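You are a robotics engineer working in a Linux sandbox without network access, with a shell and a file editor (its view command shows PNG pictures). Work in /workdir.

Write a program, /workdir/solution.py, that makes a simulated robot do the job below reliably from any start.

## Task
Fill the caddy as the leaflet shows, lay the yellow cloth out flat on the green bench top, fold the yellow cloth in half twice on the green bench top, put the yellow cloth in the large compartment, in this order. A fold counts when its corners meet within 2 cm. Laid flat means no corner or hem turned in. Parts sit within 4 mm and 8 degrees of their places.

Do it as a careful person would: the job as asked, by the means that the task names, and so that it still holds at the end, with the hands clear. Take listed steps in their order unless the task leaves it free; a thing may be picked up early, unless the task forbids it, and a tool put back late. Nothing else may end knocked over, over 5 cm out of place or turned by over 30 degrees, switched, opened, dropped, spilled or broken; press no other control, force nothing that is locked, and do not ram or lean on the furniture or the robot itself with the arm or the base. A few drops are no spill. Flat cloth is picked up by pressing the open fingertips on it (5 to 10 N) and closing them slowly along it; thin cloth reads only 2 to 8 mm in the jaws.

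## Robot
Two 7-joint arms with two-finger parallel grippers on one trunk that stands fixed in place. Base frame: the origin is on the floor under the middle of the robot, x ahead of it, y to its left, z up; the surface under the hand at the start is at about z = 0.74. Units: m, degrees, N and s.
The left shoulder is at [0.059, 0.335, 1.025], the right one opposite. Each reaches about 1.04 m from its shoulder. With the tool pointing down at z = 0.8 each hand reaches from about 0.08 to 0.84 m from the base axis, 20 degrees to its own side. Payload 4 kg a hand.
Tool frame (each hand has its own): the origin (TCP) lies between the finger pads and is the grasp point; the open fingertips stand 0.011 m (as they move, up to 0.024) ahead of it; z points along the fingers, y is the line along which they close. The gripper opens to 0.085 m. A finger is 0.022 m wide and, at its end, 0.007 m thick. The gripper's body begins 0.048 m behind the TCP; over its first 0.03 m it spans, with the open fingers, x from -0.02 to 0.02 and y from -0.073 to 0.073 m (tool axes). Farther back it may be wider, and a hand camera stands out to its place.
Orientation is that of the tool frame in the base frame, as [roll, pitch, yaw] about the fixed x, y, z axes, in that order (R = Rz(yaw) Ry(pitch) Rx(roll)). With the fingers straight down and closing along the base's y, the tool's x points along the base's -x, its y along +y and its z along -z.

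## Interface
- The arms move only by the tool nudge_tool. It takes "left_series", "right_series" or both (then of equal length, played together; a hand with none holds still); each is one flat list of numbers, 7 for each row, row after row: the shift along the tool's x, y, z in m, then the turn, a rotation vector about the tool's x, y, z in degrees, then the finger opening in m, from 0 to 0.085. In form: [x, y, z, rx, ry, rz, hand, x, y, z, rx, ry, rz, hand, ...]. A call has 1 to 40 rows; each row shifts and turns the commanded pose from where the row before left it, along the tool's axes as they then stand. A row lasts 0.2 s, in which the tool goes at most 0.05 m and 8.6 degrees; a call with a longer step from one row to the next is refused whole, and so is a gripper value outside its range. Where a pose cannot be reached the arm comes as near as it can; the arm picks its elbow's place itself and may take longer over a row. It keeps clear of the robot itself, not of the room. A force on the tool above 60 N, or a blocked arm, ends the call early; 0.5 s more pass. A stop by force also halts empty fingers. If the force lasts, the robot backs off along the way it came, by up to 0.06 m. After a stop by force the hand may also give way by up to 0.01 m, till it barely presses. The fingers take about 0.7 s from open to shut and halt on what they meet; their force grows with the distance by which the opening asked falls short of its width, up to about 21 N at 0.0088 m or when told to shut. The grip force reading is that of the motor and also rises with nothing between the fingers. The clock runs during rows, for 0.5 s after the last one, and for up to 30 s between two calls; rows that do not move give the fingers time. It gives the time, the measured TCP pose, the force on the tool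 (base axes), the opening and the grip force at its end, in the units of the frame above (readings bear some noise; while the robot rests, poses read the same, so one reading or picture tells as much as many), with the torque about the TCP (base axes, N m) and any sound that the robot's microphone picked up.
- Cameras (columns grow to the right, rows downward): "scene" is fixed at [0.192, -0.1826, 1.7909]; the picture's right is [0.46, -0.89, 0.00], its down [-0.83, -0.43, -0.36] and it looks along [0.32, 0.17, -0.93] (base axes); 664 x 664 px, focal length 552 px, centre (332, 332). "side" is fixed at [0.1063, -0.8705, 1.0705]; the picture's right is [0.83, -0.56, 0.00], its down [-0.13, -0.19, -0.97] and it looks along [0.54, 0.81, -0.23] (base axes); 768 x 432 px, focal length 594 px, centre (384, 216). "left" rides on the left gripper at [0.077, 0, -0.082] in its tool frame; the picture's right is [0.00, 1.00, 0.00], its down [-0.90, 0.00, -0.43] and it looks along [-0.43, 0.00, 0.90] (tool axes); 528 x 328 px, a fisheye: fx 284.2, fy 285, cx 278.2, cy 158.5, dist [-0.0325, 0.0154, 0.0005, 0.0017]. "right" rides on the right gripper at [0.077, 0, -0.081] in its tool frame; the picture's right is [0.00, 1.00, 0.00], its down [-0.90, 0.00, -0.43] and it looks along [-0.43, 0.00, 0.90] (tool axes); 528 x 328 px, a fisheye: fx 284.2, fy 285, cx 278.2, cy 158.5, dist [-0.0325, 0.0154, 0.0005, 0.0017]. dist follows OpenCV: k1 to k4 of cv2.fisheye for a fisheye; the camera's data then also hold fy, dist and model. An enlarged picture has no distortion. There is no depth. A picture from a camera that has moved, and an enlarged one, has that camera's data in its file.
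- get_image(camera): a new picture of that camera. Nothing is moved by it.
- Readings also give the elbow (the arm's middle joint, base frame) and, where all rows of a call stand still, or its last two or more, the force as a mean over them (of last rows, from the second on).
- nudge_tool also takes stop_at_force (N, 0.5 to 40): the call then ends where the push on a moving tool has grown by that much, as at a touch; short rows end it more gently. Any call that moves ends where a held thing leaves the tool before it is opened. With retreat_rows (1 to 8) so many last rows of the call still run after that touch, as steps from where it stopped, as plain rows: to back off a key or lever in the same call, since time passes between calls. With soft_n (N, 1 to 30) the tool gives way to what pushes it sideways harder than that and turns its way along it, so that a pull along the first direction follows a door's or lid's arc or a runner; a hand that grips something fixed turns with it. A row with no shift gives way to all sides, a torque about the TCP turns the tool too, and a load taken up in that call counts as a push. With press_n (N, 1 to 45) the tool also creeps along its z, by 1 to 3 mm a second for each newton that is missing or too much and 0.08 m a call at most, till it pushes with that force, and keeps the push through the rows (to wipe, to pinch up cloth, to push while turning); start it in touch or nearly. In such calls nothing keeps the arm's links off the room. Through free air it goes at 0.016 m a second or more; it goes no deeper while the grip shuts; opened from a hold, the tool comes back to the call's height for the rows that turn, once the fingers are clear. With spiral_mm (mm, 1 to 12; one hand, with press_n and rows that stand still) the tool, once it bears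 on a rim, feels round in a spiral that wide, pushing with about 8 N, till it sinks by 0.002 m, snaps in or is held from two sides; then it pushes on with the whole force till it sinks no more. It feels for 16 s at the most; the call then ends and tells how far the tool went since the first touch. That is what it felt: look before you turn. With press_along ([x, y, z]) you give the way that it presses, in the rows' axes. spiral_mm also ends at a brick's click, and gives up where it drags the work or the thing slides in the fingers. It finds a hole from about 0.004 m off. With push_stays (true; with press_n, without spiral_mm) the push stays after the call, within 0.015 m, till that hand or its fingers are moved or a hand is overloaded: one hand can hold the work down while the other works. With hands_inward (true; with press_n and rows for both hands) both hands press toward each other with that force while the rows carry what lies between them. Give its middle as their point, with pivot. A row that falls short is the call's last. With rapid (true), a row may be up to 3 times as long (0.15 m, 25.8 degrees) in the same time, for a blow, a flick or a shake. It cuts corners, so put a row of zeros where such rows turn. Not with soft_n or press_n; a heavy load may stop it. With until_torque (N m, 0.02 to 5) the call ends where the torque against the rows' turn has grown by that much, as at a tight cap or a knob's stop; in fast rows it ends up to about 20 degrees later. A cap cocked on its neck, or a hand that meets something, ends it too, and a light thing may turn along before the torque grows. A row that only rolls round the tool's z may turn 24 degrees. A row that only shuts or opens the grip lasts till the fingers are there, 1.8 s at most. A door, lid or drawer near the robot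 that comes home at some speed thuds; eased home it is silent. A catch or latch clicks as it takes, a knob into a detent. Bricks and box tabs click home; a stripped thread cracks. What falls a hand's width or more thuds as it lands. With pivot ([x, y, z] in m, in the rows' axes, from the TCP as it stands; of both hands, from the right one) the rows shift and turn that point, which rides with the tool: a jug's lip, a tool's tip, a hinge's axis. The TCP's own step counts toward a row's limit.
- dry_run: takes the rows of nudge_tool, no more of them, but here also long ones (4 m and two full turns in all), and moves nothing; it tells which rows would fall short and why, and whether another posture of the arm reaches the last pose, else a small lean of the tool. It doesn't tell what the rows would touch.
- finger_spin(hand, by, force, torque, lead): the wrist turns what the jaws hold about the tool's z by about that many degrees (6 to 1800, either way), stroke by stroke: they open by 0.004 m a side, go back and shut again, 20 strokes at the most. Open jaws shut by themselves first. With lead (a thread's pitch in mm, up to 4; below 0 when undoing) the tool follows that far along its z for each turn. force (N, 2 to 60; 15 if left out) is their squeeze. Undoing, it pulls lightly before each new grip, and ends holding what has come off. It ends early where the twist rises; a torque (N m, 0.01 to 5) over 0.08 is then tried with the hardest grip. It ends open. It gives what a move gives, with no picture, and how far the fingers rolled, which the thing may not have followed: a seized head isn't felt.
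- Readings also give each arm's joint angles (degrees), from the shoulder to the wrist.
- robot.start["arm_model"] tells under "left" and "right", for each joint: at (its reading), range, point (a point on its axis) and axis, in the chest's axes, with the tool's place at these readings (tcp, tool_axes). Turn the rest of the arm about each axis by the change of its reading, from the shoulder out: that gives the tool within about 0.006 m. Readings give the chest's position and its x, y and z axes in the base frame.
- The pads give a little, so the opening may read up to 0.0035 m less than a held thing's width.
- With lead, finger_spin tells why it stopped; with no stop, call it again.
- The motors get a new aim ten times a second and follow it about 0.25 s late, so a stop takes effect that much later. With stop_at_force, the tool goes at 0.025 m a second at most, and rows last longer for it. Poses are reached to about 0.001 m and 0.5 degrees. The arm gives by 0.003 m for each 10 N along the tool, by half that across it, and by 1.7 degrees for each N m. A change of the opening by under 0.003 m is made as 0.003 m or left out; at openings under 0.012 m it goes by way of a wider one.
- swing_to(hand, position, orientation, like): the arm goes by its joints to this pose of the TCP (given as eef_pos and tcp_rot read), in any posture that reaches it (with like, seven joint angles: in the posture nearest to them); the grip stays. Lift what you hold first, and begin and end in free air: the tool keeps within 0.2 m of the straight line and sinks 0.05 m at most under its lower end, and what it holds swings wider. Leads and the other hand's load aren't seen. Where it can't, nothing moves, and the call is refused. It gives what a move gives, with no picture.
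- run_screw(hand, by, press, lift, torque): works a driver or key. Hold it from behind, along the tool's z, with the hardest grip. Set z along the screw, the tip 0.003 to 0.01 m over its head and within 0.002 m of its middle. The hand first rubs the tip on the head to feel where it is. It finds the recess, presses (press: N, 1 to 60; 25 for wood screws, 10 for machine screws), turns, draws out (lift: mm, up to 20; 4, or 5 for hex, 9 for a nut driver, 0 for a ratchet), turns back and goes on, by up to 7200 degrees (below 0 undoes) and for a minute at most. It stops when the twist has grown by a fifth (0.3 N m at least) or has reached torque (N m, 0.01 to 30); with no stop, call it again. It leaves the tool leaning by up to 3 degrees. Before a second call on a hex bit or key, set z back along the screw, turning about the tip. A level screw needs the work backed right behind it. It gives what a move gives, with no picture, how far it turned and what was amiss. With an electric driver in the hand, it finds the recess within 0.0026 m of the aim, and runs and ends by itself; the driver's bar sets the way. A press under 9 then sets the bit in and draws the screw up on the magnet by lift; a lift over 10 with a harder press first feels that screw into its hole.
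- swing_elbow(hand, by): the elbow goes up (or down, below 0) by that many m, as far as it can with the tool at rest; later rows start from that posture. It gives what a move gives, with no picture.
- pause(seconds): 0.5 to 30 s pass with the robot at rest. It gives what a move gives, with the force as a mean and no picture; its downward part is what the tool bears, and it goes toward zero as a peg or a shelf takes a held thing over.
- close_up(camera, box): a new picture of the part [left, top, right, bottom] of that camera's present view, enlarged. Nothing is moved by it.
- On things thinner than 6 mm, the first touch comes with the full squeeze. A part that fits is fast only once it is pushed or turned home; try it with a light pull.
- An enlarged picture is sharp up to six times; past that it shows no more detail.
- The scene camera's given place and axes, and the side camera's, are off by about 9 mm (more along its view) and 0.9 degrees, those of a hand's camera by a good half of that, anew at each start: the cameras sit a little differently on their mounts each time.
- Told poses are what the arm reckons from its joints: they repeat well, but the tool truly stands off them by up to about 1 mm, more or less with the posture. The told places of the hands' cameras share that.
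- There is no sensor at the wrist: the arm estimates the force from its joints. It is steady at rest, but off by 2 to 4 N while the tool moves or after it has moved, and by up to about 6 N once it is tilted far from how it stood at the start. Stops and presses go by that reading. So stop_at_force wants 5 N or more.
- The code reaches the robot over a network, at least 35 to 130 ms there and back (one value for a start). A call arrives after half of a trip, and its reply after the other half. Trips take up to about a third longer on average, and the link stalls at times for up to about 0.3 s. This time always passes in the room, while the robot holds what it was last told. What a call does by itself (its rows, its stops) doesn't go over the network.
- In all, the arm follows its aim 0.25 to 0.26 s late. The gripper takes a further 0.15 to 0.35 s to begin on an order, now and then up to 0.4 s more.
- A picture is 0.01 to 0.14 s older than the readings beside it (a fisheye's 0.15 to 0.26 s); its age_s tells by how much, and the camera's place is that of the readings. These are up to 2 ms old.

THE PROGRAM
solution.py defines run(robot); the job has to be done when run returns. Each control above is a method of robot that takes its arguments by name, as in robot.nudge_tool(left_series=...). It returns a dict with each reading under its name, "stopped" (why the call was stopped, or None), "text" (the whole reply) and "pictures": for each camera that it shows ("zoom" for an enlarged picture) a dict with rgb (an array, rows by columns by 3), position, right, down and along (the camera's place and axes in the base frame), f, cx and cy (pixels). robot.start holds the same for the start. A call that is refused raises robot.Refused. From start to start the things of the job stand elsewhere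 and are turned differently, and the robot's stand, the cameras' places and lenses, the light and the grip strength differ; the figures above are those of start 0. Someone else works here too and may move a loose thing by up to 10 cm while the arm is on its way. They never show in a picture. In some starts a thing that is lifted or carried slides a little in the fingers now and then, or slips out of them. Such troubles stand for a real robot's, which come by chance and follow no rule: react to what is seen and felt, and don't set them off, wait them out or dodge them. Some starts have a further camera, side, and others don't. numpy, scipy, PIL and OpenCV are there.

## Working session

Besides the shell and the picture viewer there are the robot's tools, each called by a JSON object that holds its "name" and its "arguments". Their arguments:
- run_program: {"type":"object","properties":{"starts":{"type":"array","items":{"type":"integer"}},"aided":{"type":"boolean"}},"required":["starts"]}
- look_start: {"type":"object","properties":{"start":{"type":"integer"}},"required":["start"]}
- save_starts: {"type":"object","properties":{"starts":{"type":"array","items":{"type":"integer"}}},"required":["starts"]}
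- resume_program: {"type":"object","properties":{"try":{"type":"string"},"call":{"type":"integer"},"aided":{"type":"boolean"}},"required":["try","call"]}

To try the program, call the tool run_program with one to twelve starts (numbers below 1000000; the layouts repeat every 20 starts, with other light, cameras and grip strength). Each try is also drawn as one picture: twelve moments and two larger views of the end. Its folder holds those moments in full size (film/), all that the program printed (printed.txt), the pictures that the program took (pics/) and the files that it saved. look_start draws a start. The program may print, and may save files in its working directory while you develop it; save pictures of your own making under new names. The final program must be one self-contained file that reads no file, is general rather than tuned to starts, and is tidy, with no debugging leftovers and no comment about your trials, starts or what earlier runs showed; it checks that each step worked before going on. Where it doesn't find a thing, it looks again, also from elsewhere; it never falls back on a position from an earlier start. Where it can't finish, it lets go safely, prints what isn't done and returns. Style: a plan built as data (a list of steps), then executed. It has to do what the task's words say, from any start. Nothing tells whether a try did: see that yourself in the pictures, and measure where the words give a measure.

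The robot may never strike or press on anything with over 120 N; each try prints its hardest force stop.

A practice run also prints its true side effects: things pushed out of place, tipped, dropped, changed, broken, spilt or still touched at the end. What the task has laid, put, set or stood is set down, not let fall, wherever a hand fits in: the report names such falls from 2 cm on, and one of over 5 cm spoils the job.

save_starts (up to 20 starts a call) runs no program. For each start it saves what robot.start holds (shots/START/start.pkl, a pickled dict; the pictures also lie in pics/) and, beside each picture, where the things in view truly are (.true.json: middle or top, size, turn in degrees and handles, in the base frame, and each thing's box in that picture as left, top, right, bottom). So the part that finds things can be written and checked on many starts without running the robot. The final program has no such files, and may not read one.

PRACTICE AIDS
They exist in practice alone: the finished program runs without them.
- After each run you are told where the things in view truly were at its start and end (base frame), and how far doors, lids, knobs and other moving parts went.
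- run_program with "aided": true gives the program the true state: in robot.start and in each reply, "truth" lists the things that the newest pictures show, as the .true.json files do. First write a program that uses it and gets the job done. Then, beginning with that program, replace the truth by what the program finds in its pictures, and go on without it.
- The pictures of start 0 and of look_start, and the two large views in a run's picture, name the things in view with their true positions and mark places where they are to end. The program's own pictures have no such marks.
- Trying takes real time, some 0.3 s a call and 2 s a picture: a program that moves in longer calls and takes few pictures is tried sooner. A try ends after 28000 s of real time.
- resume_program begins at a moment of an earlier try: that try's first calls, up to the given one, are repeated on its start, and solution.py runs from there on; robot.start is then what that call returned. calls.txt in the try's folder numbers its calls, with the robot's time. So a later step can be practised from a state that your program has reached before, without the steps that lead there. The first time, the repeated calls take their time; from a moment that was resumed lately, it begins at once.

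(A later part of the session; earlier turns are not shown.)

```bash
cd /workdir/runs && for d in 125_start128 125_start131; do echo == $d; grep -n -A40 "STEP fold the cloth in half " $d/log.txt | cut -c1-420 | head -50; done; grep -h "dry" 125_*/log.txt | grep "fall short" | cut -c1-500 | head -40
```

```text
== 125_start128
85:[568] STEP fold the cloth in half 259
86-[568] expect 1 [298. 297.] lack 5 fill 0.978
87-[568] fold 1 along last trail -1.0
88-[568] move [('left', -1, 0, [0.434, 0.313]), ('right', -1, 0, [0.452, 0.058])] 0.262 [0.4  0.32] -36 face 1
89-[586]   astray 0
90-[586]   dry left hand would fall short: row 8 (row 8: the arm would meet the other arm; short by 0.058 m and 17.0 degrees; another posture of the arm reaches the last pose)
91-right hand would fall short: row 6, 7 (row 6: the arm would meet the other arm; short by 0.021 m and 0.0 degrees; no clear posture reaches the last pose from here; it does with the tool turned by [9.0, 12.0, 0.0] degrees about the base axes)
92-[586] MISHAP fold the cloth in half the arms stand awkwardly
93-[602] SEE 6 cover 1.01 size [298. 297.] lacks [4, 3, 3, 2]  | open 1.0 top 0.75 d 290 288 291 290 413 405
94-[602] expect 1 [298. 297.] lack 5 fill 0.978
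95-[602] fold 1 along last trail -1.0
96-[602] move [('left', 1, 0, [0.434, 0.313]), ('right', -1, 0, [0.451, 0.058])] 0.262 [0.4  0.32] -36 face 1
97-[614]   astray 0
98-[614]   dry right hand would fall short: row 6, 7, 8 (row 6: the arm would meet the other arm; short by 0.035 m and 1.0 degrees; another posture of the arm reaches the last pose)
99-[614] MISHAP fold the cloth in half the arms stand awkwardly
100-[627] SEE 7 cover 1.01 size [298. 297.] lacks [5, 3, 3, 2]  | open 1.0 top 0.75 d 290 288 291 290 413 405
101-[627] expect 1 [298. 297.] lack 5 fill 0.977
102-[627] fold 1 along last trail -1.0
103-[627] move [('left', -1, 0, [0.434, 0.313]), ('right', -1, 0, [0.451, 0.058])] 0.262 [0.32 0.35] -36 face 1
104-[643]   astray 0
105-[643]   dry left hand would fall short: row 8 (row 8: the arm would meet the other arm; short by 0.056 m and 16.0 degrees; another posture of the arm reaches the last pose)
106-right hand would fall short: row 5, 6, 7, 8 (row 5: the arm would meet the other arm; short by 0.031 m and 3.0 degrees; no clear posture reaches the last pose from here; it does with the tool turned by [14.0, 3.0, 3.0] degrees about the base axes)
107-[643] MISHAP fold the cloth in half the arms stand awkwardly
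108-[659] SEE 8 cover 1.01 size [298. 297.] lacks [4, 3, 3, 2]  | open 1.0 top 0.75 d 290 288 291 290 413 405
109-[659] expect 1 [298. 297.] lack 5 fill 0.977
110-[659] fold 1 along last trail -1.0
111-[659] move [('left', 1, 10, [0.434, 0.313]), ('right', -1, 0, [0.451, 0.058])] 0.262 [0.38 0.38] -12 face 1
112-[673]   astray 0
113-[673]   dry right hand would fall short: row 6, 7, 8 (row 6: the arm would meet the other arm; short by 0.016 m and 0.0 degrees; another posture of the arm reaches the last pose)
114-[673] MISHAP fold the cloth in half the arms stand awkwardly
115-[681] TROUBLE it went amiss time and again
== 125_start131
125:[771] STEP fold the cloth in half 301
126-[771] expect 1 [298. 297.] lack 8 fill 0.974
127-[771] fold 1 along last trail -1.0
128-[771] move [('left', -1, 0, [0.407, 0.305]), ('right', -1, 0, [0.391, 0.049])] 0.262 [0.42 0.32] -36 face 1
129-[788]   astray 0
130-[788]   dry left hand would fall short: row 8 (row 8: the arm would meet the other arm; short by 0.035 m and 10.0 degrees; another posture of the arm reaches the last pose)
131-right hand would fall short: row 7 (row 7: the arm would meet the other arm; short by 0.022 m and 0.0 degrees; no clear posture reaches the last pose from here; it does with the tool turned by [9.0, 12.0, 0.0] degrees about the base axes)
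132-[788] MISHAP fold the cloth in half the arms stand awkwardly
133-[804] SEE 12 cover 1.00 size [299. 297.] lacks [10, 6, 3, 1]  | open 0.99 top 0.761 d 285 284 286 280 409 393
134-[804] expect 1 [299. 297.] lack 10 fill 0.969
135-[804] fold 1 along last trail -1.0
136-[804] move [('left', 1, 0, [0.408, 0.307]), ('right', -1, 0, [0.393, 0.051])] 0.262 [0.42 0.32] -36 face 1
137-[819]   astray 0
138-[819]   dry right hand would fall short: row 7 (row 7: the arm would meet the other arm; short by 0.041 m and 0.0 degrees; another posture of the arm reaches the last pose)
139-[819] MISHAP fold the cloth in half the arms stand awkwardly
140-[833] SEE 13 cover 1.00 size [299. 297.] lacks [9, 6, 3, 1]  | open 0.99 top 0.761 d 285 284 286 280 409 393
141-[833] expect 1 [299. 297.] lack 10 fill 0.970
142-[833] fold 1 along last trail -1.0
143-[833] move [('left', 1, 10, [0.408, 0.307]), ('right', -1, 0, [0.393, 0.051])] 0.262 [0.3  0.38] -24 face 1
144-[848]   astray 0
145-[848]   dry left hand would fall short: row 8 (row 8: the arm would meet the other arm; short by 0.061 m and 17.0 degrees; another posture of the arm reaches the last pose)
146-right hand would fall short: row 5, 6, 7, 8 (row 5: the arm would meet the other arm; short by 0.027 m and 2.0 degrees; no clear posture reaches the last pose from here; it does with the tool turned by [6.0, 14.0, 0.0] degrees about the base axes)
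147-[848] MISHAP fold the cloth in half the arms stand awkwardly
148-[861] SEE 14 cover 1.00 size [299. 297.] lacks [9, 6, 3, 1]  | open 0.99 top 0.761 d 285 284 286 280 409 393
149-[861] expect 1 [299. 297.] lack 10 fill 0.970
150-[861] fold 1 along last trail -1.0
151-[861] move [('left', 1, 0, [0.408, 0.306]), ('right', -1, 10, [0.393, 0.051])] 0.262 [0.48 0.38] -12 face 1
152-[876]   astray 0
153-[876]   dry every row is in reach
154-[893]   lifted [0.0067, 0.0063] [0.0023, 0.0023] [0.0023, 0.0023]
155-[903]   laid [0.0023, 0.0023] [-2. -1.  2.] [ 1.  0. -0.]
156-[914]   relax right [-29.  14.  24.  96.  -6.  71. 124.]
157-[920]   relax left [-15.  16.  42.  96. 169. -72. -51.]
158-[935] SEE 15 cover 0.53 size [304. 154.] lacks [142, 142, 139, 39]  | open 0.51 top 0.764 d 22 286 25 277 296 269
159-[935] expect 2 [304. 154.] lack 9 fill 0.965
160:[935] STEP fold the cloth in half again 352
161-[935] expect 2 [304. 154.] lack 9 fill 0.965
162-[935] fold 2
163-[940]   astray 0
164-[949]   lifted [0.0023] [0.0023] [0.0023]
165-[954] MISHAP fold the cloth in half again the fingers did not get hold of it
166-[961] SEE 16 cover 0.49 size [296. 164.] lacks [147, 145, 135, 48]  | open 0.49 top 0.765 d 20 284 24 275 294 266
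167-[961] expect 2 [296. 164.] lack 18 fill 0.875
168-[961] SPOILT it does not lie as it should
169-[961] STEP lay the cloth out flat 364
170-[964] SEE 17 cover 0.50 size [297. 164.] lacks [148, 145, 135, 48]  | open 0.49 top 0.765 d 20 284 24 275 294 266
171-[964]   lacks [(148, ''), (145, 'R'), (135, 'R'), (48, 'R'), (47, '')]
172-[964] pair 0.5 
173-[964] move [('left', -1, 0, [0.493, 0.494]), ('right', -1, 0, [0.45, 0.273])] 0.226 [0.52 0.14] 180 face -1
174-[976]   dry every row is in reach
[586]   dry left hand would fall short: row 8 (row 8: the arm would meet the other arm; short by 0.058 m and 17.0 degrees; another posture of the arm reaches the last pose)
[614]   dry right hand would fall short: row 6, 7, 8 (row 6: the arm would meet the other arm; short by 0.035 m and 1.0 degrees; another posture of the arm reaches the last pose)
[643]   dry left hand would fall short: row 8 (row 8: the arm would meet the other arm; short by 0.056 m and 16.0 degrees; another posture of the arm reaches the last pose)
[673]   dry right hand would fall short: row 6, 7, 8 (row 6: the arm would meet the other arm; short by 0.016 m and 0.0 degrees; another posture of the arm reaches the last pose)
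[788]   dry left hand would fall short: row 8 (row 8: the arm would meet the other arm; short by 0.035 m and 10.0 degrees; another posture of the arm reaches the last pose)
[819]   dry right hand would fall short: row 7 (row 7: the arm would meet the other arm; short by 0.041 m and 0.0 degrees; another posture of the arm reaches the last pose)
[848]   dry left hand would fall short: row 8 (row 8: the arm would meet the other arm; short by 0.061 m and 17.0 degrees; another posture of the arm reaches the last pose)
```

```bash
cd /workdir/dev && python3 summ.py '125*' 50 | cut -c1-1200
```

```text
== 125_start124 762s <! 33 nudge_tool stopped in row 31 (right hand): th> <LOST 0.0> <MISHAP divider it slipped out of the fingers> <REC in caddy? 0.91 -0.101 ([-6.0, 2.2], -1.0)> <REC move 0.0 0.0 [0.36 0.12] 270> <REC take right 0 0.0 0.009 0.07 short 0.0> <REC inspect 1 0.62 0.7 ([-1.4, 0.3], 0.0) 90> <REC hand over right 0.42 0> <REC take right 0 0.06 0.001 0.07 short -0.003> <REC inspect 0 1.0 0.86 ([-1.9, 0.2], -0.1) 0> 
  LAY@202/401s [0: 0.24] toss w1.6 [1: 0.46] pair w2.4/2.0 [2: 0.96 lack22 min236/377 h19] wipe [3: 0.99 lack9 min278/400 h12] wipe [4: 1.0 lack6 min279/403 h12] 
  F1@258/596s trail-1.0 w2.4/2.0 [5: 300x151 gaps[8, 14] h17] 
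  F2@277/650s trail2 w5.2 w4.0 [6: 156x152 max42 [17, 7, 27, 42, 23, 32] h19] 
  STOW@301/710s w4.8 [7: 158x154 max19 [15, 5, 7, 17, 19, 9] h28] <DONE>
== 125_start125 1705s <! 58 nudge_tool stopped in row 9 (right hand): the> <LOST 0.0> <MISHAP cream brush it slipped out of the fingers> <REC inspect 0 0.97 0.88 ([-0.3, 0.4], 0.2) 0> <REC inspect 0 1.0 0.87 ([0.1, 0.7], 0.2) 0> <MISHAP dauber it is not where it was> <REC inspect 0 0.88 0.81 ([-0.1, -0.0], 0) 0> <REC inspect 0 0.91 0.86 ([0.1, 0.3], 0) 0> 
  LAY@173/317s [0: 0.28] toss w1.6 [1: 0.5] pair w2.0/0.0 <MISHAP the fingers did not get hold of it> [2: 0.5] pair w2.3/2.0 [3: 0.98 lack22 min256/368 h24] wipe [4: 0.97 lack21 min264/381 h24] wipe [5: 0.99 lack18 min281/383 h16] pair w1.6/2.3 [6: 0.99 lack19 min266/378 h20] wipe [7: 1.01 lack7 min284/405 h14] 
  F1@268/593s trail-1.0 w2.3/2.3 [8: 301x150 gaps[10, 14] h16] 
  F2@287/653s trail2 w3.1 w4.3 [9: 156x156 max16 [9, 13, 15, 5, 16, 8] h17] 
  STOW@311/720s w2.0 [10: 169x153 max21 [11, 21, 16, 9, 20, 11] h31] <SPOILT it does not lie as it should> 
  LAY@329/765s [11: 0.28] fetch w2.7 [12: 0.33] toss w0.0 <MISHAP the fingers did not get hold of it> [13: 0.32] toss w2.7 [14: 0.36] pair w0.0/3.9 <MISHAP the fingers did not get hold of it> [15: 0.37] toss w2.7 [16: 0.41] pair w2.3/2.3 [17: 0.56] pair w2.0/2.0 [18: 0.9] wipe <! 445 nudge_tool stopped in row 2 (right hand): th> [19: 0.99 lack11 min277/393 h15] pair w0.8/2.3 <MISHAP the fingers did not get hold of it> [20: 0.95 lack21 min265/378 h15] wipe [21: 0.95 lack23 min266/378 h14] pair w2.0/2.3 [22: 0.99 lack16 min273/377 h11] wipe [23: 1.0 lack8 min283/400 h14] 
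  F1@502/1280s trail-1.0 w2.3/2.3 [24: 301x151 gaps[2, 14] h17] 
  F2@521/1336s trail2 w2.3 <MISHAP fold the cloth in half again the fingers di> [25: 291x164 max287 [283, 13, 286, 2, 287, 282] h25] <SPOILT it does not lie as it should> 
  LAY@533/1367s [26: 0.48] pair w2.3/2.0 [27: 0.49] pair-hem w2.3/3.5 [28: 0.44] toss w2.3 [29: 0.42] pair w2.3/0.0 <MISHAP the fingers did not get hold of it> [30: 0.41] pair w2.0/2.3 [31: 0.7] pair w1.6/2.3 [32: 0.98 lack17 min270/376 h14] wipe <! 638 nudge_tool stopped in row 2 (left hand): the> [33: 0.94 lack17 min272/385 h15] pair 
   !    if LAST['clock']>CAP: raise RuntimeError('time cap') 
   !RuntimeError: time cap
== 125_start126 1701s 
  LAY@181/340s [0: 0.17] toss w0.3 <MISHAP the fingers did not get hold of it> [1: 0.19] toss w1.6 [2: 0.51] pair w1.9/2.4 [3: 0.77] pair w1.6/1.6 [4: 1.0 lack14 min270/389 h10] wipe [5: 1.0 lack8 min281/403 h11] pair w1.9/1.6 [6: 0.99 lack23 min264/377 h11] wipe [7: 1.01 lack6 min283/400 h16] 
  F1@280/626s trail-1.0 w2.4/1.9 [8: 302x150 gaps[6, 25] h21] 
  F2@299/685s trail2 w3.2 w2.4 <MISHAP fold the cloth in half again the fingers di> [9: 286x169 max285 [6, 282, 27, 267, 285, 263] h33] <SPOILT it does not lie as it should> 
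  LAY@320/738s [10: 0.46] pair w2.7/2.7 [11: 0.48] pair w1.6/2.7 [12: 0.61] pair same w1.9/1.9 [13: 0.97 lack23 min248/357 h13] wipe <! 383 nudge_tool stopped in row 2 (right hand): th> [14: 0.99 lack20 min267/361 h10] wipe [15: 0.99 lack20 min267/371 h11] wipe [16: 0.99 lack19 min267/375 h10] pair w1.9/2.4 [17: 0.99 lack20 min254/364 h15] wipe [18: 1.01 lack5 min274/399 h19] 
  F1@431/1059s trail-1.0 w2.4/2.4 [19: 299x149 gaps[12, 22] h21] 
  F2@449/1116s trail2 w2.4 <MISHAP fold the cloth in half again the fingers di> [20: 289x154 max279 [275, 12, 272, 23, 279, 269] h22] <SPOILT it does not lie as it should> 
  LAY@461/1146s [21: 0.48] pair w2.4/2.7 [22: 0.5] pair w2.4/1.9 [23: 0.6] pair w2.4/1.6 [24: 0.99 lack15 min265/375 h17] wipe [25: 1.01 lack8 min278/390 h16] wipe [26: 1.01 lack6 min278/403 h17] 
  F1@536/1380s trail-1.0 w2.4/2.4 [27: 301x151 gaps[12, 15] h15] 
  F2@555/1433s trail2 w3.2 w4.1 [28: 160x154 max30 [12, 30, 18, 5, 21, 14] h19] <SPOILT it does not lie as it should> 
  LAY@578/1486s [29: 0.27] toss <MISHAP the arms stand awkwardly> [30: 0.27] toss w2.7 [31: 0.45] pair w1.6/1.9 [32: 0.48] toss w2.4 [33: 0.39] toss w2.7 
   !    if LAST['clock']>CAP: raise RuntimeError('time cap') 
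   !RuntimeError: time cap
== 125_start127 1451s <MISHAP black brush it is not where it was> <REC inspect 0 0.88 0.96 ([-0.1, 1.0], -0.6) 0> <REC inspect 0 1.0 0.9 ([-1.1, -0.3], -0.1) 0> 
  LAY@194/383s [0: 0.18] toss w2.7 [1: 0.28] toss w2.4 [2: 0.39] pair w2.0/1.6 [3: 0.91 lack22 min259/392 h23] wipe <! 249 nudge_tool stopped in row 2 (left hand): the> [4: 0.92 lack32 min261/389 h21] pair w2.4/2.0 [5: 0.99 lack17 min266/389 h17] wipe [6: 0.99 lack16 min276/403 h13] pair w2.0/2.0 [7: 1.0 lack14 min262/386 h20] wipe [8: 1.01 lack5 min277/396 h15] 
  F1@305/745s trail-1.0 w2.4/2.4 [9: 299x150 gaps[17, 17] h20] 
  F2@324/807s trail2 w2.4 <MISHAP fold the cloth in half again the fingers di> [10: 291x161 max287 [17, 287, 17, 276, 277, 286] h24] <SPOILT it does not lie as it should> 
  LAY@336/838s [11: 0.47] pair w2.7/0.0 <MISHAP the fingers did not get hold of it> [12: 0.47] pair same w2.0/3.2 [13: 0.48] toss w2.0 [14: 0.51] toss w2.4 [15: 0.6] toss w2.4 [16: 0.49] pair w3.2/2.0 [17: 0.64] pair w2.4/2.0 [18: 0.98 lack11 min274/391 h14] pair w2.0/2.0 [19: 0.99 lack13 min271/385 h13] wipe [20: 0.99 lack7 min281/400 h13] 
  F1@475/1274s trail-1.0 w2.4/2.4 [21: 301x151 gaps[16, 18] h21] 
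  F2@493/1331s trail2 w3.2 w4.0 [22: 154x152 max26 [8, 26, 17, 7, 22, 11] h22] 
  STOW@517/1399s w3.2 [23: 157x155 max24 [3, 24, 17, 6, 22, 9] h28] <DONE>
== 125_start128 681s 
  LAY@189/363s [0: 0.24] toss w2.0 [1: 0.57] pair w2.0/2.0 [2: 0.98 lack20 min279/384 h11] wipe [3: 1.0 lack10 min282/404 h10] pair w1.5/2.5 [4: 1.01 lack18 min273/384 h18] wipe [5: 1.01 lack4 min288/405 h10] 
  F1@259/568s trail-1.0 <MISHAP fold the cloth in half the arms stand awkwa> [6: 298x297 gaps[288, 290] h10] trail-1.0 <MISHAP fold the cloth in half the arms stand awkwa> [7: 298x297 gaps[288, 290] h10] trail-1.0 <MISHAP fold the cloth in half the arms stand awkwa> [8: 298x297 gaps[288, 290] h10] trail-1.0 <MISHAP fold the cloth in half the arms stand awkwa> <TROUBLE it went amiss time and again>
== 125_start129 1700s 
  LAY@154/295s [0: 0.23] toss w1.5 [1: 0.4] pair w1.5/2.5 [2: 0.96 lack13 min274/393 h15] pair w1.9/2.5 [3: 0.99 lack15 min272/389 h18] wipe [4: 0.99 lack8 min282/406 h9] pair w1.9/1.9 [5: 1.0 lack12 min280/396 h11] wipe [6: 1.01 lack5 min282/406 h10] 
  F1@241/564s trail-1.0 w2.5/2.5 [7: 302x151 gaps[12, 12] h11] 
  F2@260/625s trail2 w3.7 w2.8 <MISHAP fold the cloth in half again the fingers di> [8: 272x155 max269 [12, 265, 13, 267, 269, 263] h28] <SPOILT it does not lie as it should> 
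  LAY@281/668s [9: 0.45] pair w1.9/2.5 [10: 0.51] pair w2.5/2.5 [11: 0.5] pair w0.0/3.1 <MISHAP the fingers did not get hold of it> [12: 0.52] toss w2.5 [13: 0.39] pair w2.8/2.8 [14: 0.47] pair w2.5/7.7 [15: 0.51] pair w1.9/1.9 [16: 0.99 lack23 min269/376 h21] wipe [17: 1.0 lack11 min280/398 h9] pair w1.9/2.5 [18: 0.99 lack15 min271/369 h18] wipe [19: 0.99 lack14 min271/386 h15] wipe [20: 1.0 lack8 min281/399 h15] 
  F1@445/1175s trail-1.0 w2.5/2.5 [21: 301x151 gaps[11, 21] h20] 
  F2@463/1230s trail2 w3.7 w2.8 <MISHAP fold the cloth in half again the fingers di> [22: 271x151 max257 [11, 257, 19, 248, 257, 249] h30] <SPOILT it does not lie as it should> 
  LAY@484/1271s [23: 0.45] pair w2.5/2.8 [24: 0.34] pair w2.5/1.5 [25: 0.68] pair w1.9/2.5 [26: 0.93 lack28 min232/357 h18] wipe [27: 0.93 lack25 min243/374 h20] wipe <! 556 nudge_tool stopped in row 2 (right hand): th> [28: 0.87] wipe [29: 0.88] pair w2.5/1.9 [30: 0.94 lack25 min255/375 h16] wipe [31: 0.95 lack22 min257/396 h15] wipe <! 601 nudge_tool stopped in row 2 (right hand): th> [32: 0.93 lack26 min255/392 h15] pair w1.9/1.9 [33: 0.95 lack23 min249/377 h18] wipe 
   !    if LAST['clock']>CAP: raise RuntimeError('time cap') 
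   !RuntimeError: time cap
== 125_start130 1703s 
  LAY@186/368s [0: 0.21] toss w2.8 [1: 0.48] pair w2.8/0.0 <MISHAP the fingers did not get hold of it> [2: 0.48] pair w3.2/1.6 [3: 0.87] wipe [4: 0.98 lack10 min285/402 h13] pair w1.6/2.4 [5: 1.0 lack14 min274/383 h14] wipe [6: 1.01 lack6 min280/396 h14] 
  F1@269/604s trail-1.0 w2.4/2.4 [7: 300x150 gaps[11, 15] h20] 
  F2@287/657s trail2 w2.0 <MISHAP fold the cloth in half again the fingers di> [8: 294x162 max289 [289, 13, 280, 16, 288, 282] h25] <SPOILT it does not lie as it should> 
  LAY@300/686s [9: 0.48] pair w2.8/1.6 [10: 0.52] pair w2.0/1.6 [11: 0.62] pair w2.0/2.4 [12: 0.62] pair w1.6/2.0 [13: 0.99 lack8 min276/401 h15] pair w1.6/2.4 [14: 0.98 lack23 min259/385 h18] wipe [15: 0.99 lack9 min280/396 h16] pair w1.6/2.0 [16: 0.99 lack14 min280/393 h13] pair w1.6/2.0 [17: 0.99 lack15 min267/379 h13] wipe [18: 1.0 lack11 min284/394 h16] pair w2.4/1.6 [19: 0.99 lack25 min260/379 h17] wipe [20: 1.0 lack9 min276/403 h13] pair w2.0/2.4 [21: 0.99 lack14 min274/388 h16] wipe [22: 1.0 lack11 min281/399 h16] pair w2.4/1.6 [23: 0.98 lack21 min271/387 h14] wipe [24: 1.0 lack10 min282/401 h13] wipe [25: 1.0 lack9 min283/402 h13] 
  F1@527/1364s trail-1.0 w2.0/2.4 [26: 299x149 gaps[12, 31] h20] 
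  F2@546/1420s trail2 w2.4 <MISHAP fold the cloth in half again the fingers di> [27: 292x156 max288 [286, 10, 282, 31, 280, 288] h22] <SPOILT it does not lie as it should> 
  LAY@558/1456s [28: 0.48] pair w2.8/2.4 [29: 0.5] pair w2.0/2.4 [30: 0.97 lack19 min270/374 h18] wipe <! 602 nudge_tool stopped in row 2 (right hand): th> [31: 0.97 lack11 min282/395 h13] pair w2.4/1.6 [32: 0.96 lack19 min268/390 h12] wipe <! 628 nudge_tool stopped in row 2 (left hand): the> [33: 0.99 lack12 min281/399 h12] pair w1.6/2.0 
   !    if LAST['clock']>CAP: raise RuntimeError('time cap') 
   !RuntimeError: time cap
== 125_start131 1706s <MISHAP cream brush it is not where it was> <REC inspect 0 1.0 0.96 ([0.3, -0.8], -0.7) 0> <REC inspect 0 1.0 0.87 ([0.7, 0.0], 0.1) 0> 
  LAY@153/295s [0: 0.18] toss w2.3 [1: 0.36] pair w2.3/3.6 [2: 0.57] pair same <MISHAP the arms stand awkwardly> [3: 0.58] pair same <MISHAP the arms stand awkwardly> [4: 0.58] toss w1.7 [5: 0.29] toss w1.7 [6: 0.31] toss w2.1 [7: 0.42] pair w2.3/3.2 [8: 0.92 lack59 min224/327 h31] pair w2.3/2.1 [9: 0.97 lack46 min241/298 h17] wipe [10: 0.99 lack14 min275/387 h21] wipe [11: 1.0 lack8 min280/393 h21] 
  F1@301/771s trail-1.0 <MISHAP fold the cloth in half the arms stand awkwa> [12: 299x297 gaps[280, 284] h21] trail-1.0 <MISHAP fold the cloth in half the arms stand awkwa> [13: 299x297 gaps[280, 284] h21] trail-1.0 <MISHAP fold the cloth in half the arms stand awkwa> [14: 299x297 gaps[280, 284] h21] trail-1.0 w2.3/2.3 [15: 304x154 gaps[22, 25] h24] 
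  F2@352/935s trail2 w2.3 <MISHAP fold the cloth in half again the fingers di> [16: 296x164 max294 [20, 284, 24, 275, 294, 266] h25] <SPOILT it does not lie as it should> 
  LAY@364/961s [17: 0.5] pair w2.3/2.3 [18: 0.5] pair w2.3/3.2 [19: 0.49] toss w2.3 [20: 0.46] pair w2.1/2.1 [21: 0.44] pair w9.2/2.1 [22: 0.9] wipe <! 458 nudge_tool stopped in row 2 (left hand): the> [23: 0.98 lack10 min278/395 h17] pair w2.1/2.1 [24: 1.0 lack12 min270/386 h12] pair w9.2/2.1 [25: 0.99 lack12 min265/374 h18] wipe <! 505 nudge_tool stopped in row 2 (right hand): th> [26: 0.95 lack14 min275/390 h19] pair w1.7/2.3 <! 519 nudge_tool stopped in row 1 (left hand): the> <MISHAP it slipped out of the fingers> [27: 0.36] pair same w1.7/2.3 <unreachable? left [0.6774 0.3388 1.0456] 53 [-58. > [28: 0.72] toss w2.1 [29: 0.44] pair-hem w2.1/3.6 [30: 0.3] toss w2.1 
   !    if LAST['clock']>CAP: raise RuntimeError('time cap') 
   !RuntimeError: time cap
== 125_start132 1702s 
  LAY@183/362s [0: 0.22] toss w2.4 [1: 0.38] pair w1.6/1.9 <! 211 nudge_tool stopped in row 31 (right hand): t> <MISHAP it slipped out of the fingers> [2: 0.43] pair same w1.9/1.9 [3: 0.98 lack13 min274/397 h10] pair w1.6/2.4 [4: 0.99 lack22 min246/365 h22] wipe [5: 0.99 lack11 min281/389 h17] wipe [6: 0.98 lack8 min281/393 h17] pair w2.4/1.6 [7: 0.99 lack16 min273/387 h14] wipe [8: 0.99 lack7 min284/402 h10] 
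  F1@300/721s trail-1.0 w2.4/2.4 [9: 303x150 gaps[4, 6] h14] 
  F2@319/781s trail2 w5.3 w3.2 [10: 168x168 max37 [18, 24, 35, 15, 37, 24] h32] <SPOILT it does not lie as it should> 
  LAY@344/852s [11: 0.28] toss w2.4 [12: 0.31] toss w2.4 [13: 0.35] pair w2.4/0.0 <MISHAP the fingers did not get hold of it> [14: 0.35] pair w2.4/0.0 <MISHAP the fingers did not get hold of it> [15: 0.35] toss w1.9 [16: 0.3] toss w1.9 [17: 0.51] toss w1.6 [18: 0.42] pair w1.9/1.9 [19: 0.97 lack14 min277/381 h17] wipe [20: 0.98 lack13 min276/383 h16] pair w1.6/1.9 [21: 0.98 lack12 min278/392 h13] pair w1.9/1.9 [22: 0.99 lack21 min270/379 h13] wipe [23: 0.99 lack11 min280/390 h10] pair w1.6/1.9 [24: 0.99 lack11 min280/395 h10] pair w2.4/1.9 [25: 0.99 lack24 min271/377 h13] wipe [26: 0.99 lack10 min281/390 h10] wipe [27: 0.99 lack10 min281/392 h10] 
  F1@563/1479s trail1.0 w2.4/2.4 [28: 302x150 gaps[11, 15] h17] 
  F2@581/1536s trail2 w1.9 <MISHAP fold the cloth in half again the fingers di> [29: 296x157 max294 [282, 15, 288, 13, 294, 276] h20] <SPOILT it does not lie as it should> 
  LAY@593/1566s [30: 0.48] pair w1.9/1.9 [31: 0.5] pair w2.9/2.9 [32: 0.6] pair 
   !    if LAST['clock']>CAP: raise RuntimeError('time cap') 
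   !RuntimeError: time cap
== 125_start133 667s <MISHAP dauber it is not where it was> <REC inspect 0 0.91 0.87 ([0.2, -0.1], 0) 0> <REC inspect 0 0.91 0.89 ([0.0, 0.0], 0) 0> 
  LAY@167/308s [0: 0.22] toss w2.0 [1: 0.45] toss w2.0 [2: 0.45] pair w2.0/2.0 [3: 0.99 lack15 min277/398 h13] wipe [4: 0.99 lack7 min282/404 h12] 
  F1@228/485s trail-1.0 w2.3/2.3 [5: 301x151 gaps[5, 9] h11] 
  F2@247/546s trail2 w4.0 w5.6 [6: 153x152 max15 [12, 12, 7, 12, 15, 14] h22] 
  STOW@271/617s w4.9 [7: 158x155 max16 [15, 11, 9, 11, 16, 15] h29] <DONE>
== 125_start134 1267s <MISHAP red tin it is not where it was> <REC inspect 0 1.0 0.9 ([0.1, 0.7], 0) 0> <REC inspect 0 0.92 0.95 ([0.9, -0.3], 0) 0> 
  LAY@162/314s [0: 0.24] toss w2.5 [1: 0.61] pair w2.5/2.5 [2: 0.74] pair w1.3/2.5 <! 206 nudge_tool stopped in row 18 (left hand): th> <MISHAP it slipped out of the fingers> [3: 0.35] pair w2.5/2.5 [4: 0.56] toss w1.5 [5: 0.47] pair same w1.5/2.5 [6: 0.97 lack18 min277/388 h17] wipe [7: 0.99 lack9 min282/404 h16] pair w1.5/2.0 [8: 0.99 lack13 min260/384 h19] wipe [9: 0.98 lack13 min265/391 h19] wipe [10: 1.0 lack11 min281/394 h15] pair w1.5/1.5 [11: 0.99 lack11 min279/402 h10] pair w2.0/2.5 [12: 1.0 lack18 min276/384 h13] wipe [13: 0.99 lack11 min279/395 h13] pair w2.5/1.5 [14: 0.99 lack19 min274/389 h14] wipe [15: 1.0 lack11 min283/400 h9] pair w1.5/2.5 [16: 0.99 lack24 min274/380 h13] wipe [17: 0.99 lack10 min278/393 h15] pair w2.7/2.0 [18: 0.99 lack25 min268/381 h16] wipe [19: 1.0 lack10 min283/400 h10] 
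  F1@431/1094s trail-1.0 w2.5/2.5 [20: 301x149 gaps[9, 9] h15] 
  F2@451/1154s trail2 w3.2 w3.5 [21: 155x152 max20 [13, 7, 9, 15, 20, 6] h21] 
  STOW@476/1218s w3.5 [22: 160x158 max17 [12, 5, 5, 15, 17, 5] h28] <DONE>
== 125_start135 1701s <! 58 nudge_tool stopped in row 14 (right hand): th> <LOST 0.0> <MISHAP cream brush it slipped out of the fingers> <REC inspect 2 1.0 0.52 ([0.0, -0.4], 0.1) 180> <REC inspect 2 1.0 0.86 ([0.5, 0.0], 0.2) 180> <REC move 0.0 0.0 [0.48 0.  ] 270> <REC take right 0 0.0 0.019 0.07200000000000001 sho> <REC inspect 2 1.0 0.75 ([-0.3, -0.5], 0.2) 180> <REC move 50 0.0 [0.51 0.  ] 270> <REC take left 0 0.0 0.022 0.069 short 0.002> <! 83 nudge_tool stopped in row 15 (left hand): the> <LOST 0.0> <MISHAP cream brush it slipped out of the fingers> <REC in caddy? 0.04 -0.065 ([388.9, 133.8], -65.0)> <REC inspect 2 1.0 0.9 ([1.2, -0.5], -0.3) 180> <REC move 50 0.0 [0.51 0.  ] 270> <REC take left 0 0.0 0.022 0.069 short 0.001> <! 107 nudge_tool stopped in row 5 (left hand): the> <LOST 0.0> <MISHAP cream brush it slipped out of the fingers> <REC in caddy? 0.09 -0.087 ([484.2, -46.7], -41.0)> <REC inspect 2 1.0 0.9 ([0.7, -0.3], -0.2) 180> <REC move 50 0.0 [0.51 0.  ] 270> <REC take left 0 0.0 0.022 0.069 short 0.001> <REC inspect 1 0.57 0.87 ([0.3, 1.4], -0.2) 95> <REC move 50 0.0 [0.51 0.  ] 90> <REC take left 0 0.0 0.019 0.07200000000000001 shor> <REC inspect 0 0.97 0.75 ([
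  LAY@274/574s [0: 0.2] toss w2.3 [1: 0.48] pair w2.1/2.1 [2: 0.72] pair w0.8/2.1 <MISHAP the fingers did not get hold of it> [3: 0.71] pair w4.0/1.7 [4: 0.7] toss w2.1 [5: 0.47] pair w1.7/2.3 [6: 0.57] pair w2.3/1.7 [7: 0.99 lack20 min272/388 h14] wipe [8: 0.99 lack9 min280/401 h14] pair w1.7/2.1 [9: 0.99 lack17 min265/390 h21] wipe [10: 0.99 lack8 min281/400 h11] 
  F1@424/1025s trail-1.0 w2.3/2.1 [11: 305x151 gaps[11, 16] h24] 
  F2@444/1086s trail2 w2.7 <MISHAP fold the cloth in half again the fingers di> [12: 292x160 max285 [15, 279, 12, 273, 285, 267] h25] <SPOILT it does not lie as it should> 
  LAY@457/1114s [13: 0.48] pair w2.3/2.1 [14: 0.5] pair w2.7/2.3 [15: 0.52] toss w2.1 [16: 0.47] pair w2.1/2.7 [17: 0.93 lack27 min254/371 h22] wipe <! 533 nudge_tool stopped in row 2 (right hand): th> [18: 0.94 lack17 min269/376 h19] wipe [19: 0.94 lack19 min269/382 h19] pair w2.3/1.3 <! 557 nudge_tool stopped in row 19 (left hand): th> <MISHAP it slipped out of the fingers> [20: 0.28] toss w0.8 <MISHAP the fingers did not get hold of it> [21: 0.29] toss w7.6 [22: 0.38] pair-hem w1.7/3.2 [23: 0.53] pair w1.7/2.1 [24: 0.96 lack20 min260/372 h16] wipe [25: 0.96 lack18 min261/383 h16] pair w1.7/1.7 
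   !    if LAST['clock']>CAP: raise RuntimeError('time cap') 
   !RuntimeError: time cap
```

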